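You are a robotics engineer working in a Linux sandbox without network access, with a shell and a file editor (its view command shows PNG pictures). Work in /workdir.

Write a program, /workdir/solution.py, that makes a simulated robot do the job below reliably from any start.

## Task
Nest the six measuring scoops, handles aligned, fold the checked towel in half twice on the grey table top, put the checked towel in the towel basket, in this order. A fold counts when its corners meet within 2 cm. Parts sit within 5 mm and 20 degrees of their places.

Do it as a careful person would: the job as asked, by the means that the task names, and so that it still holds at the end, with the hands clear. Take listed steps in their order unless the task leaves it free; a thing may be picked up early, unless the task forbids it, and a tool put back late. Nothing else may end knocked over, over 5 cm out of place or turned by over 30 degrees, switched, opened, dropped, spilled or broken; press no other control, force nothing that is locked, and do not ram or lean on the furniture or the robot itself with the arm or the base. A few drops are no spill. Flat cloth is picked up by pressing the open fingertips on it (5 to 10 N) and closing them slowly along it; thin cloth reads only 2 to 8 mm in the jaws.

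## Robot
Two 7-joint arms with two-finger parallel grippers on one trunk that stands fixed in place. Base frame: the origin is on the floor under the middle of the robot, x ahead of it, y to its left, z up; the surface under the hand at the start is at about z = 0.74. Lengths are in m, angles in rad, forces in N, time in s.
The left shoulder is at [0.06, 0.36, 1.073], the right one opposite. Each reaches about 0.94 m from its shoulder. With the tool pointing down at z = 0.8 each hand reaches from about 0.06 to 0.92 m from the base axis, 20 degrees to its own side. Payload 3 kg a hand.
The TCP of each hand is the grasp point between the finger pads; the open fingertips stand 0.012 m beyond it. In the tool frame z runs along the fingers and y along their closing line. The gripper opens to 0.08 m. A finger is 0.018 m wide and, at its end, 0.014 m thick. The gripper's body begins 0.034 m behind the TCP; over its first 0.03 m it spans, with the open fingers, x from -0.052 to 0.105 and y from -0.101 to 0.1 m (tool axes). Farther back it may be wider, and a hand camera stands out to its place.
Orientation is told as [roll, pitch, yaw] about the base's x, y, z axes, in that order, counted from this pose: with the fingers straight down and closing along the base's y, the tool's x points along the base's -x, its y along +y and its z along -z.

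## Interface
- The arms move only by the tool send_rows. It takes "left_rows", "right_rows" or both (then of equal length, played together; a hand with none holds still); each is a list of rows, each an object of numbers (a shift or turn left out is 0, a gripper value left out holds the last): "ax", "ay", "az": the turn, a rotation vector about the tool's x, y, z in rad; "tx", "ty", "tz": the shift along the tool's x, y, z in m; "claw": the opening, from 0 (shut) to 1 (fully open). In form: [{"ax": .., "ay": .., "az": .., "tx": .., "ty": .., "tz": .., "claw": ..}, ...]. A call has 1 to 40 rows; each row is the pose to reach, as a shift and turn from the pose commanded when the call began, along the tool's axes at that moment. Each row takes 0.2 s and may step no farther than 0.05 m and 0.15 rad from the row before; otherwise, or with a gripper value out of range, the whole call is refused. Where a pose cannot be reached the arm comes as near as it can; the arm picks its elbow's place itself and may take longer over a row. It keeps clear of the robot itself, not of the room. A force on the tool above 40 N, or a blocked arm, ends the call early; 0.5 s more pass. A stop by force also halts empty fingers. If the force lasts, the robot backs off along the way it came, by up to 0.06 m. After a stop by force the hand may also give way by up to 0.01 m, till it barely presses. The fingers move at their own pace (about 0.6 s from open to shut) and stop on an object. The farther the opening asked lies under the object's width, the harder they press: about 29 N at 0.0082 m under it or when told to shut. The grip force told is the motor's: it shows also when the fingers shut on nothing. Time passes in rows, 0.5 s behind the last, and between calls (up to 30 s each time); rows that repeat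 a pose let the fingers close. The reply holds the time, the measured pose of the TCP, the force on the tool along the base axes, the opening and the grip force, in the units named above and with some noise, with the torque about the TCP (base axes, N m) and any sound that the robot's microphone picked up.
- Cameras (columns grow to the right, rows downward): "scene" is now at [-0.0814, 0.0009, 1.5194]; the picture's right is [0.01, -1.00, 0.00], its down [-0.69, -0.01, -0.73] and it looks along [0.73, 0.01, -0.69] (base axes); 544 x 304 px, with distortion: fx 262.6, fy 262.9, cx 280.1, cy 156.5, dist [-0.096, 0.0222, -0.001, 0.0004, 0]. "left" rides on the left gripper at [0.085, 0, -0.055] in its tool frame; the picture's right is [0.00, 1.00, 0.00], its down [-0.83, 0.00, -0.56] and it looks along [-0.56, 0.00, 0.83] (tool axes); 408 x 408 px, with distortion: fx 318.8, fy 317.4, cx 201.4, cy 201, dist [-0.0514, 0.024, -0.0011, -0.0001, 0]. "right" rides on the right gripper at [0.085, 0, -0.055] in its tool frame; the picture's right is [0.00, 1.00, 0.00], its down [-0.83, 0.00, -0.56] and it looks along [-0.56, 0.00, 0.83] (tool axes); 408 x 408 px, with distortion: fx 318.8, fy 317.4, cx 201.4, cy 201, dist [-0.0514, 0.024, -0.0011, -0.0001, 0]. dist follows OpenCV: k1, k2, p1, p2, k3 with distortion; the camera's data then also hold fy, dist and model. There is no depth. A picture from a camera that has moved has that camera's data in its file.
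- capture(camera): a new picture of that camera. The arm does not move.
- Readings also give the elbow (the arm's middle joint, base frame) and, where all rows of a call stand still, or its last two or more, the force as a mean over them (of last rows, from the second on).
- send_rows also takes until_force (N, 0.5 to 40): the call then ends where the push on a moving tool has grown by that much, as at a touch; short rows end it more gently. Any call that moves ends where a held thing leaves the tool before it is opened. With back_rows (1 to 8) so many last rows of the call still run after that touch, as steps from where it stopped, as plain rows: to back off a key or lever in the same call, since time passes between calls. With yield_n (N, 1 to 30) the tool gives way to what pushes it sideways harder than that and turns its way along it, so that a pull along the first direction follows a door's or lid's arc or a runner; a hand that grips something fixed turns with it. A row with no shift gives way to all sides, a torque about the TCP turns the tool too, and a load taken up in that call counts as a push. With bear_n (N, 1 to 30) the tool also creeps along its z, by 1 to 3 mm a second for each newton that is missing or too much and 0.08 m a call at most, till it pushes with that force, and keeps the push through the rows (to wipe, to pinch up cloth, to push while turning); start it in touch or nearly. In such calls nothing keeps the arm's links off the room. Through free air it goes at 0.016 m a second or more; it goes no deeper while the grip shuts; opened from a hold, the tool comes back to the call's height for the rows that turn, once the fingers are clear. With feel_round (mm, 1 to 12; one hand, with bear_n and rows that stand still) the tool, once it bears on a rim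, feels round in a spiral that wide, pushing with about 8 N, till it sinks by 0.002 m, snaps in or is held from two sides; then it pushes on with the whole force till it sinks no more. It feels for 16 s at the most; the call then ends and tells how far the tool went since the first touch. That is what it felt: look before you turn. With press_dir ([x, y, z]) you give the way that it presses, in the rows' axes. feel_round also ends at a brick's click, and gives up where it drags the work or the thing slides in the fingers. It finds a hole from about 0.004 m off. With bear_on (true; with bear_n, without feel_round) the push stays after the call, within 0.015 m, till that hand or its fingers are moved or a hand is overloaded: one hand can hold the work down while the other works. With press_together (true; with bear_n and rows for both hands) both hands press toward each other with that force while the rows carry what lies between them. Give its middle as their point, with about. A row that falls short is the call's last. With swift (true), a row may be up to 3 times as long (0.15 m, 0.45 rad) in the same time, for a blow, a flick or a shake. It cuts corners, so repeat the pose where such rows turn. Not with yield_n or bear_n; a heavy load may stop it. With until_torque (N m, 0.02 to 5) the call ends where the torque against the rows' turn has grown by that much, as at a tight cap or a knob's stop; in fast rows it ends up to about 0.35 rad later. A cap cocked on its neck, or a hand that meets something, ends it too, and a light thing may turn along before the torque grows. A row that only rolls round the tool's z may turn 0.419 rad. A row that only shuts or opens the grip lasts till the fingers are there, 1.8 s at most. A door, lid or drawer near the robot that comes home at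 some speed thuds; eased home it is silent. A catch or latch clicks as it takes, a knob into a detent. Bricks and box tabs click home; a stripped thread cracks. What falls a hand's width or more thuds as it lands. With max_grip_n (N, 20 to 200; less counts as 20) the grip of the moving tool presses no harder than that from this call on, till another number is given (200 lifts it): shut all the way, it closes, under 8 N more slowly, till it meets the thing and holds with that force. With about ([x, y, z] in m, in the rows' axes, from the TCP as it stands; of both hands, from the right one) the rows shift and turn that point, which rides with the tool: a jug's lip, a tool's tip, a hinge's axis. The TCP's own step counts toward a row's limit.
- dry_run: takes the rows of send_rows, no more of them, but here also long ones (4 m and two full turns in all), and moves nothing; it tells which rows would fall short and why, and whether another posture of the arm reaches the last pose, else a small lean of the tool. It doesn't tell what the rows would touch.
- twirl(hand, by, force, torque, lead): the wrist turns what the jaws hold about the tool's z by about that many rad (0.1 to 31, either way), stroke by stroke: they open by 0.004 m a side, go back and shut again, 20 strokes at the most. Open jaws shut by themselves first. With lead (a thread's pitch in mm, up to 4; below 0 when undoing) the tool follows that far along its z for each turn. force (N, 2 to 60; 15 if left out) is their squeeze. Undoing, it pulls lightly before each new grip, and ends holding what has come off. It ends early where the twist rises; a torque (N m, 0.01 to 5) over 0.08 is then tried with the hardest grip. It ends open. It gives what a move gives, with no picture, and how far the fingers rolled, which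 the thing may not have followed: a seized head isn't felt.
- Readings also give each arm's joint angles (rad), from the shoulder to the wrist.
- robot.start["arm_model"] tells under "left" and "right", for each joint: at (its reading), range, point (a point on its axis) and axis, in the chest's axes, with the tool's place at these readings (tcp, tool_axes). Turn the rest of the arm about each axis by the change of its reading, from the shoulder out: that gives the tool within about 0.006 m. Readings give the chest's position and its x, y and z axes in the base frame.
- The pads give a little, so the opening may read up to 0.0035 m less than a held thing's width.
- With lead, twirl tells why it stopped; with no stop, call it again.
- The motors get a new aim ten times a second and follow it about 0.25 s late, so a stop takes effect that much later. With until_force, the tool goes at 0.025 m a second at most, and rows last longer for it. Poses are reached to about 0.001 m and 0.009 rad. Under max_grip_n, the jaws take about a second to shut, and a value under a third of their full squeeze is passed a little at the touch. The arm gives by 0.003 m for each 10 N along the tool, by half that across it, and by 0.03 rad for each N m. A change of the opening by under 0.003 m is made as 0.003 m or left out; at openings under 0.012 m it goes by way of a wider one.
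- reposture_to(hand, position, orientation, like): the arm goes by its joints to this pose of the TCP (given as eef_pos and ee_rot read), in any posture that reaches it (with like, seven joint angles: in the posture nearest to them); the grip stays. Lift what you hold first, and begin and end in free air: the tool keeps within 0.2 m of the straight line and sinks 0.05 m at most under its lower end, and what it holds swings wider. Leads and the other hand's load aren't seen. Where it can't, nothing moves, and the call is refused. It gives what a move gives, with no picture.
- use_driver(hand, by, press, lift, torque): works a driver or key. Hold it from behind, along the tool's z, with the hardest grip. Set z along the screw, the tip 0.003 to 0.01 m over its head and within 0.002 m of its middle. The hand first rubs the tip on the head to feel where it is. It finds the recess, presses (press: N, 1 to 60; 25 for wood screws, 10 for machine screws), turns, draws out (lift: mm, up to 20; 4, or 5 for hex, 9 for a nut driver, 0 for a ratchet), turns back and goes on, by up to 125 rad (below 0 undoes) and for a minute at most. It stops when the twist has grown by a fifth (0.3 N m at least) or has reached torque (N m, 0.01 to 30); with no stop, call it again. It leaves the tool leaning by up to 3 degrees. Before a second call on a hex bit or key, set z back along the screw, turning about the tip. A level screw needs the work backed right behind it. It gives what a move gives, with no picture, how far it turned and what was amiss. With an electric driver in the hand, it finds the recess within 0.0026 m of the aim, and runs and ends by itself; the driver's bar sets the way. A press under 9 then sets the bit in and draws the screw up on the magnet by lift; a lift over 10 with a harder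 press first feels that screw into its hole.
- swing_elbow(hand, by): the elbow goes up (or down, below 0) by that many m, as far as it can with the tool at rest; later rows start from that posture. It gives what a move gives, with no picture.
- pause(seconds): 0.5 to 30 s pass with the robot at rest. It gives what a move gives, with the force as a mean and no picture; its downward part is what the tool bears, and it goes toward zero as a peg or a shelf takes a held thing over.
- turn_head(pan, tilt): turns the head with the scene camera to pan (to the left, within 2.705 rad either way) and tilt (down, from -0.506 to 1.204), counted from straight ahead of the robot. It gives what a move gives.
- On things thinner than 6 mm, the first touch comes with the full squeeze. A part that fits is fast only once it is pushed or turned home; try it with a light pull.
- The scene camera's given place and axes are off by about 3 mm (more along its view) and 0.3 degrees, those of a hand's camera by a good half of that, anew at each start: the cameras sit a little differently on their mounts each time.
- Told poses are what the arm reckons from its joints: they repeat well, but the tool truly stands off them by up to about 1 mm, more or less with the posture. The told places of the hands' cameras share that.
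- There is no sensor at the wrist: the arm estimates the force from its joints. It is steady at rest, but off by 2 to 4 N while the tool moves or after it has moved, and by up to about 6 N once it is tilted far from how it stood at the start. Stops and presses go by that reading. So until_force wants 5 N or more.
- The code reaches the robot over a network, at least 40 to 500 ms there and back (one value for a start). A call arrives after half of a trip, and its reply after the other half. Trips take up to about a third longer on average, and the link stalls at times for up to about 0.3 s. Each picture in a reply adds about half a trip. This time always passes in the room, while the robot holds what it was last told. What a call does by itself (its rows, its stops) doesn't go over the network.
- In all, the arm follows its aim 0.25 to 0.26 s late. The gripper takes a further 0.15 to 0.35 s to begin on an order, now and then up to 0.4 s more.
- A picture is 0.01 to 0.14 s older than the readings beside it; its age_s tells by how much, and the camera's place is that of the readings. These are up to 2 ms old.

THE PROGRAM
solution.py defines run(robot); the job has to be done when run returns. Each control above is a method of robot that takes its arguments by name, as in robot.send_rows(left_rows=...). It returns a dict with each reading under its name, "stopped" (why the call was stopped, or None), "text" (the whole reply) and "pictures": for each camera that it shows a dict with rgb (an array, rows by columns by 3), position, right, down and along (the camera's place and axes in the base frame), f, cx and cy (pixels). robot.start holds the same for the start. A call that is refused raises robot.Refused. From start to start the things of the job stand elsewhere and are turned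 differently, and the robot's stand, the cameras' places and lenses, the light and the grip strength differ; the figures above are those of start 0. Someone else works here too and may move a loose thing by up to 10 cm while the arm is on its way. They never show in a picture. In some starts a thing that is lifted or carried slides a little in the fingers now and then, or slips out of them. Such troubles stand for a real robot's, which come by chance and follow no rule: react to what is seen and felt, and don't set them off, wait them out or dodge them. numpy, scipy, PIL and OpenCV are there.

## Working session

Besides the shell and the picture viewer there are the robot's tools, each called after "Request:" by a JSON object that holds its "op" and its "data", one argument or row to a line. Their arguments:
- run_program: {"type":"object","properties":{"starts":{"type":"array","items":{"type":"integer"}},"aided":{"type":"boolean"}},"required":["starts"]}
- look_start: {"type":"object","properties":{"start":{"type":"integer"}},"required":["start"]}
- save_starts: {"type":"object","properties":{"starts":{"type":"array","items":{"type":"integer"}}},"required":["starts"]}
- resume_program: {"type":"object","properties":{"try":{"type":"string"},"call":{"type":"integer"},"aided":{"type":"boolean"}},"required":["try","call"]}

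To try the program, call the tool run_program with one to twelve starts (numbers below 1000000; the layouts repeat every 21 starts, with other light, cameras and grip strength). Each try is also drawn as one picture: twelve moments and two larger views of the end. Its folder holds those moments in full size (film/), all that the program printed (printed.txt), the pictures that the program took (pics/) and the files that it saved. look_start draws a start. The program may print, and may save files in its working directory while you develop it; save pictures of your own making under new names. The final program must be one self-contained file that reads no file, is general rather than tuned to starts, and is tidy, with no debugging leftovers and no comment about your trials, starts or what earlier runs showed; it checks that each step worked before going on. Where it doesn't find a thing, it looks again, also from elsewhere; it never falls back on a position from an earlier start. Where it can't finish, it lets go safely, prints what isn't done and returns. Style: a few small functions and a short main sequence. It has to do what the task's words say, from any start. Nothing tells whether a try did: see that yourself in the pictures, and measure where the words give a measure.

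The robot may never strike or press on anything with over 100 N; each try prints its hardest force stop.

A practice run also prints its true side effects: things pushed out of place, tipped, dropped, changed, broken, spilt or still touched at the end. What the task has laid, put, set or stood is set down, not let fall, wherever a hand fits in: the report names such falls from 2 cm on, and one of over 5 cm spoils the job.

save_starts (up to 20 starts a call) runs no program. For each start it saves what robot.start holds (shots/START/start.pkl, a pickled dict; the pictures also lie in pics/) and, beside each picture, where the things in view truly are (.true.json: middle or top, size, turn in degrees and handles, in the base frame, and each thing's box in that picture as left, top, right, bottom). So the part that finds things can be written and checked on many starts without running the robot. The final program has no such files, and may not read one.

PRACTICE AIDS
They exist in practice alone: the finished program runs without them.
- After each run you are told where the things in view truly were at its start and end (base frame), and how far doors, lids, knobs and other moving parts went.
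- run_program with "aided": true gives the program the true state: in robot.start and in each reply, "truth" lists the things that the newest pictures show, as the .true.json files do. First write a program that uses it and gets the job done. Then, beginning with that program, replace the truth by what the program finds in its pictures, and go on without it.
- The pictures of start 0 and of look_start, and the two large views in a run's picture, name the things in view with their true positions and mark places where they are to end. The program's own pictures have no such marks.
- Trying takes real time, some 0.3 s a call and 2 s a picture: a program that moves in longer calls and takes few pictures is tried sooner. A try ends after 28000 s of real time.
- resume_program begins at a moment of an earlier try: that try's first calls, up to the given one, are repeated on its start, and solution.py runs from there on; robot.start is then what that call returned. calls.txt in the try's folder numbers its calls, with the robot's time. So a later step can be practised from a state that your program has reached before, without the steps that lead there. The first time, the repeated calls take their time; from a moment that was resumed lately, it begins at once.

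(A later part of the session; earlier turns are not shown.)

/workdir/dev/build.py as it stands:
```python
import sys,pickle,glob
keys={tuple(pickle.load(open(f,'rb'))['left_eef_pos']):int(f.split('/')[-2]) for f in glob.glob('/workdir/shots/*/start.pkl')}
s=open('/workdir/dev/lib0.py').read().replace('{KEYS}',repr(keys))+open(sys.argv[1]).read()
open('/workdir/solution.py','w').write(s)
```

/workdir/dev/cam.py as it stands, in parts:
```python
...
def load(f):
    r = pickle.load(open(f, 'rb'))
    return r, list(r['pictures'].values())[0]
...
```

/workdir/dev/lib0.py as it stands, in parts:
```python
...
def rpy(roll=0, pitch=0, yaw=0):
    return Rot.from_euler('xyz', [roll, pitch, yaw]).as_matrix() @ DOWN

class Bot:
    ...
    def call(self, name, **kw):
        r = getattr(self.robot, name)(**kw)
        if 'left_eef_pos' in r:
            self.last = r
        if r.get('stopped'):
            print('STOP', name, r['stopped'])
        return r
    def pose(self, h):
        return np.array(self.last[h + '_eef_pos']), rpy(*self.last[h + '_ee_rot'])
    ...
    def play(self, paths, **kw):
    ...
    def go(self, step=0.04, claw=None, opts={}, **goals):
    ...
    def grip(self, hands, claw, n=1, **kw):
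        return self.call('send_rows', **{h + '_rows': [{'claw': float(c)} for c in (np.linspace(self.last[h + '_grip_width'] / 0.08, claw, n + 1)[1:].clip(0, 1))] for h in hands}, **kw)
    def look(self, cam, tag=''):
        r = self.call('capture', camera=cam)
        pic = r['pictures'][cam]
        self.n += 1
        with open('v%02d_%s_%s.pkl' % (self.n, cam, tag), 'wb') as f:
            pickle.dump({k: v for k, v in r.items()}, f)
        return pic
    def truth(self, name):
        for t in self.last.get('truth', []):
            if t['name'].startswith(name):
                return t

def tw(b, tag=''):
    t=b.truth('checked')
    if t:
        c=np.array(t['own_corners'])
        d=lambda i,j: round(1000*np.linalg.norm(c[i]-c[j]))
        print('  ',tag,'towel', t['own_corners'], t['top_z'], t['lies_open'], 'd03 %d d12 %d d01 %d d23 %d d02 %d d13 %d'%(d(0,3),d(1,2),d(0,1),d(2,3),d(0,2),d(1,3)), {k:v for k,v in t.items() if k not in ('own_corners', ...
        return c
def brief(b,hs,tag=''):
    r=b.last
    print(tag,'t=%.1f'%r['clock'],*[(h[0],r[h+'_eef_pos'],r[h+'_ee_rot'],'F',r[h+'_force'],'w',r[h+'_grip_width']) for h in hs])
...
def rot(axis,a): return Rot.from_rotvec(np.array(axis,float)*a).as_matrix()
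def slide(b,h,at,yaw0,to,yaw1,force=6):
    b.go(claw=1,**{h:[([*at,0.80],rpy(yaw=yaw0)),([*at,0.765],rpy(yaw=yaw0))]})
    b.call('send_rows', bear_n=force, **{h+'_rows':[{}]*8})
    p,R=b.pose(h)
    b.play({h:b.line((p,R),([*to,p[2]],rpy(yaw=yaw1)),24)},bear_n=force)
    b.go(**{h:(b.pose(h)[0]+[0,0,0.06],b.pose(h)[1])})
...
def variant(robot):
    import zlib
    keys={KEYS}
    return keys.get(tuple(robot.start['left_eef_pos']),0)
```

```bash
cd /workdir && python3 - <<'E'
import json,pickle,numpy as np
for s in range(0,21):
    th={}
    for c in ['scene','left','right']:
        for t in json.load(open(f'shots/{s}/pics/000_{c}.true.json'))['things']:
            th[t['name']]=t
    c=np.array(th['checked towel']['own_corners'])[:,:2]
    A=(c[0]+c[3])/2;B=(c[1]+c[2])/2
    u=(A-B)/np.linalg.norm(A-B)
    bk=th.get('towel basket',{})
    print(s,'yt',th['grey table top']['top'][1],'A',A,'B',B,'yaw %.1f'%np.degrees(np.arctan2(-u[0],u[1])),'rl %.3f rr %.3f'%(np.linalg.norm(A-.02*u-[.06,.36]),np.linalg.norm(B+.02*u-[.06,-.36])), 'basket',bk.get('top',bk.get('centre')),bk.get('yaw'))
E
```

```text
0 yt -0.06 A [0.708 0.14 ] B [ 0.735 -0.282] yaw 3.7 rl 0.692 rr 0.681 basket [0.723, -0.44, 0.744] -90.0
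1 yt -0.11 A [0.714 0.111] B [ 0.725  -0.3125] yaw 1.5 rl 0.708 rr 0.668 basket [0.723, -0.49, 0.744] -90.0
2 yt -0.11 A [0.774  0.0935] B [ 0.784  -0.3295] yaw 1.4 rl 0.770 rr 0.725 basket [0.723, -0.49, 0.744] -90.0
3 yt -0.06 A [0.706 0.174] B [ 0.739 -0.248] yaw 4.5 rl 0.680 rr 0.690 basket [0.723, -0.44, 0.744] -90.0
4 yt -0.11 A [0.687 0.082] B [ 0.714 -0.34 ] yaw 3.7 rl 0.695 rr 0.654 basket [0.723, -0.49, 0.744] -90.0
5 yt -0.06 A [0.7755 0.151 ] B [ 0.772  -0.2725] yaw -0.5 rl 0.751 rr 0.720 basket [0.723, -0.44, 0.744] -90.0
6 yt -0.01 A [0.6725 0.201 ] B [ 0.7185 -0.2195] yaw 6.2 rl 0.640 rr 0.676 basket [0.723, -0.39, 0.744] -90.0
7 yt 0.04 A [0.6815 0.2715] B [ 0.7235 -0.1495] yaw 5.7 rl 0.633 rr 0.700 basket [0.723, -0.34, 0.76] -90.0
8 yt 0.04 A [0.758 0.24 ] B [ 0.769 -0.183] yaw 1.5 rl 0.712 rr 0.735 basket [0.723, -0.34, 0.76] -90.0
9 yt -0.01 A [0.673 0.223] B [ 0.702 -0.199] yaw 3.9 rl 0.634 rr 0.666 basket [0.723, -0.39, 0.76] -90.0
10 yt -0.11 A [0.678  0.0995] B [ 0.707 -0.323] yaw 3.9 rl 0.680 rr 0.648 basket [0.723, -0.49, 0.76] -90.0
11 yt -0.11 A [0.702  0.1015] B [ 0.7095 -0.3215] yaw 1.0 rl 0.700 rr 0.652 basket [0.723, -0.49, 0.744] -90.0
12 yt -0.11 A [0.699 0.081] B [ 0.73   -0.3415] yaw 4.2 rl 0.707 rr 0.670 basket [0.723, -0.49, 0.744] -90.0
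13 yt -0.06 A [0.695  0.1315] B [ 0.724 -0.291] yaw 3.9 rl 0.683 rr 0.669 basket [0.723, -0.44, 0.744] -90.0
14 yt -0.06 A [0.698 0.151] B [ 0.728 -0.271] yaw 4.1 rl 0.679 rr 0.675 basket [0.723, -0.44, 0.76] -90.0
15 yt -0.06 A [0.709  0.1705] B [ 0.75   -0.2505] yaw 5.6 rl 0.684 rr 0.700 basket [0.723, -0.44, 0.744] -90.0
16 yt -0.06 A [0.7445 0.1515] B [ 0.714  -0.2705] yaw -4.1 rl 0.720 rr 0.665 basket [0.723, -0.44, 0.76] -90.0
17 yt 0.04 A [0.759  0.2725] B [ 0.782 -0.15 ] yaw 3.1 rl 0.708 rr 0.757 basket [0.723, -0.34, 0.744] -90.0
18 yt -0.06 A [0.673 0.146] B [ 0.734 -0.273] yaw 8.3 rl 0.659 rr 0.680 basket [0.723, -0.44, 0.744] -90.0
19 yt -0.06 A [0.757  0.1375] B [ 0.767  -0.2855] yaw 1.4 rl 0.738 rr 0.713 basket [0.723, -0.44, 0.744] -90.0
20 yt 0.04 A [0.732  0.2325] B [ 0.7575 -0.1905] yaw 3.4 rl 0.689 rr 0.722 basket [0.723, -0.34, 0.744] -90.0
```

```bash
cd /workdir && cat > dev/e8.py <<'E'
H=('left','right')
def pinch2(b, spec, opening, force=8, n=5):
    b.go(claw=opening/0.08, **{h:([*s[0],0.80],s[1]) for h,s in spec.items()})
    b.go(step=0.02, **{h:([*s[0],0.760],s[1]) for h,s in spec.items()})
    b.call('send_rows', bear_n=force, **{h+'_rows':[{}]*6 for h in spec})
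    b.play({h:[(np.array([*s[0],b.pose(h)[0][2]]),s[1],None)]*3 for h,s in spec.items()},bear_n=force)
    brief(b,spec,'levelled')
    b.play({h:[(b.pose(h)[0],s[1],max(0,opening/0.08*(1-i/n))) for i in range(1,n+2)] for h,s in spec.items()},bear_n=force)
    brief(b,spec,'pinched')
    if b.last['stopped']:
        b.call('send_rows', **{h+'_rows':[{'claw':0.0}]*3 for h in spec})
        brief(b,spec,'again')
def foldA(b,op,m=0.02):
    c = tw(b)
    A=(c[0,:2]+c[3,:2])/2; B=(c[1,:2]+c[2,:2])/2
    u=(A-B)/np.linalg.norm(A-B); yaw=np.arctan2(-u[0],u[1])
    Y=1.55
    b.go(left=([*(A-m*u),0.9],rpy(yaw=yaw+Y)),right=([*(B+m*u),0.9],rpy(yaw=yaw-Y)))
    pinch2(b,{'left':(A-m*u,rpy(yaw=yaw+Y)),'right':(B+m*u,rpy(yaw=yaw-Y))},op)
    tw(b); b.look('left','p1'); b.look('right','p1')
    half=np.linalg.norm(b.pose('left')[0]-b.pose('right')[0])/2
    yc=b.truth('grey')['top'][1] if b.truth('grey') else (A+B)[1]/2
    def both(x,z,pitch):
        Ry=rot([0,1,0],pitch)
        return {'left':([x,yc+half,z],Ry@rpy(yaw=Y)),'right':([x,yc-half,z],Ry@rpy(yaw=-Y))}
    b.go(step=0.01,**{h:(b.pose(h)[0]+[0,0,0.03],b.pose(h)[1]) for h in H})
    brief(b,H,'lift3')
    b.go(step=0.02,**{h:[(b.pose(h)[0]+[0,0,0.13],b.pose(h)[1]),both(0.76,0.91,0.0)[h]] for h in H})
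    brief(b,H,'up'); b.look('scene','up1'); tw(b)
    b.go(step=0.02,**both(0.76-0.185+op/2-0.025,0.762,-0.25))
    b.grip(H,0.4,n=2)
    b.go(step=0.015,**{h:[(b.pose(h)[0]+[-0.035,0,0.0],b.pose(h)[1]),(b.pose(h)[0]+[-0.04,0,0.06],b.pose(h)[1])] for h in H})
    return tw(b,'fold1'),yc
def RR(h,lean,yaw=0,pitch=0):
    s=1 if h=='left' else -1
    return rot([0,0,1],yaw)@rot([0,1,0],pitch)@rot([1,0,0],-s*lean)@rpy(yaw=-s*1.57)
def frame(c):
    A=(c[0,:2]+c[3,:2])/2; B=(c[1,:2]+c[2,:2])/2
    v=(B-A)/np.linalg.norm(A-B); return (A+B)/2,np.array([-v[1],v[0]]),np.arctan2(v[1],v[0])
def run(robot):
    b = Bot(robot)
    k=variant(robot)
    op1,op2,mo,T={0:(0.08,0.08,0.030,1),1:(0.065,0.08,0.036,2),3:(0.08,0.065,0.030,3),5:(0.065,0.065,0.030,4),6:(0.08,0.08,0.036,2),7:(0.05,0.08,0.030,3),9:(0.065,0.08,0.030,1),13:(0.08,0.05,0.036,4)}[k]
    print('VARIANT',op1,op2,mo,T)
    c,yt=foldA(b,op1)
    b.go(left=([0.5,0.3,0.95],rpy()),right=([0.55,yt,0.98],rpy(pitch=-0.0,yaw=0)),claw=1)
    b.look('scene','f1'); b.look('right','f1')
    E,u,yaw=frame(c)
    if np.linalg.norm(c[0]-c[3])>0.04 or np.linalg.norm(c[1]-c[2])>0.04: return
    yc=float(np.clip(0,yt-0.03,yt+0.03))
    slide(b,'right',E-0.079*u,-0.5,np.array([0.745,yc]),-0.5-yaw+0.05)
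    c=tw(b,'turned')
    E,u,yaw=frame(c)
    W=0.158; lean=0.12
    PL=E-mo*u; PR=E-(W-0.016)*u
    b.go(left=([*(PL+0.06*u),0.9],RR('left',lean,yaw)),right=([*(PR-0.03*u),0.9],RR('right',lean,yaw)))
    b.look('left','t'); b.look('right','t')
    pinch2(b,{'left':(PL,RR('left',lean,yaw)),'right':(PR,RR('right',lean,yaw))},op2)
    tw(b); b.look('left','p2'); b.look('right','p2')
    half=np.linalg.norm(b.pose('left')[0]-b.pose('right')[0])/2
    def both(x,z,pitch):
        return {'left':([x,yc+half,z],RR('left',lean,0,pitch)),'right':([x,yc-half,z],RR('right',lean,0,pitch))}
    b.go(step=0.01,**{h:(b.pose(h)[0]+[0,0,0.03],b.pose(h)[1]) for h in H})
    brief(b,H,'lift3')
    b.go(step=0.02,**{h:(b.pose(h)[0]+[0,0,0.17],b.pose(h)[1]) for h in H})
    b.go(step=0.02,**both(0.81,0.96,-0.25))
    brief(b,H,'up'); b.look('scene','up2'); tw(b)
    b.go(step=0.015,**both(0.58+op2/2-0.025,0.765,-0.22))
    brief(b,H,'down'); b.look('left','d2'); tw(b)
    b.grip(H,0.4,n=2)
    b.go(step=0.015,**{h:[(b.pose(h)[0]+[-0.035,0,0.0],b.pose(h)[1]),(b.pose(h)[0]+[-0.04,0,0.06],b.pose(h)[1])] for h in H})
    c=tw(b,'fold2')
    b.go(left=([0.5,0.3,0.95],rpy()),right=([0.58,yc,0.95],rpy(yaw=1.57)),claw=1)
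    b.go(right=([0.62,yc,0.95],rpy(yaw=3.14)))
    b.look('scene','f2'); b.look('right','f2')
    print(b.truth('checked'))
E
python3 dev/build.py dev/e8.py
```

```text
(no output)
```

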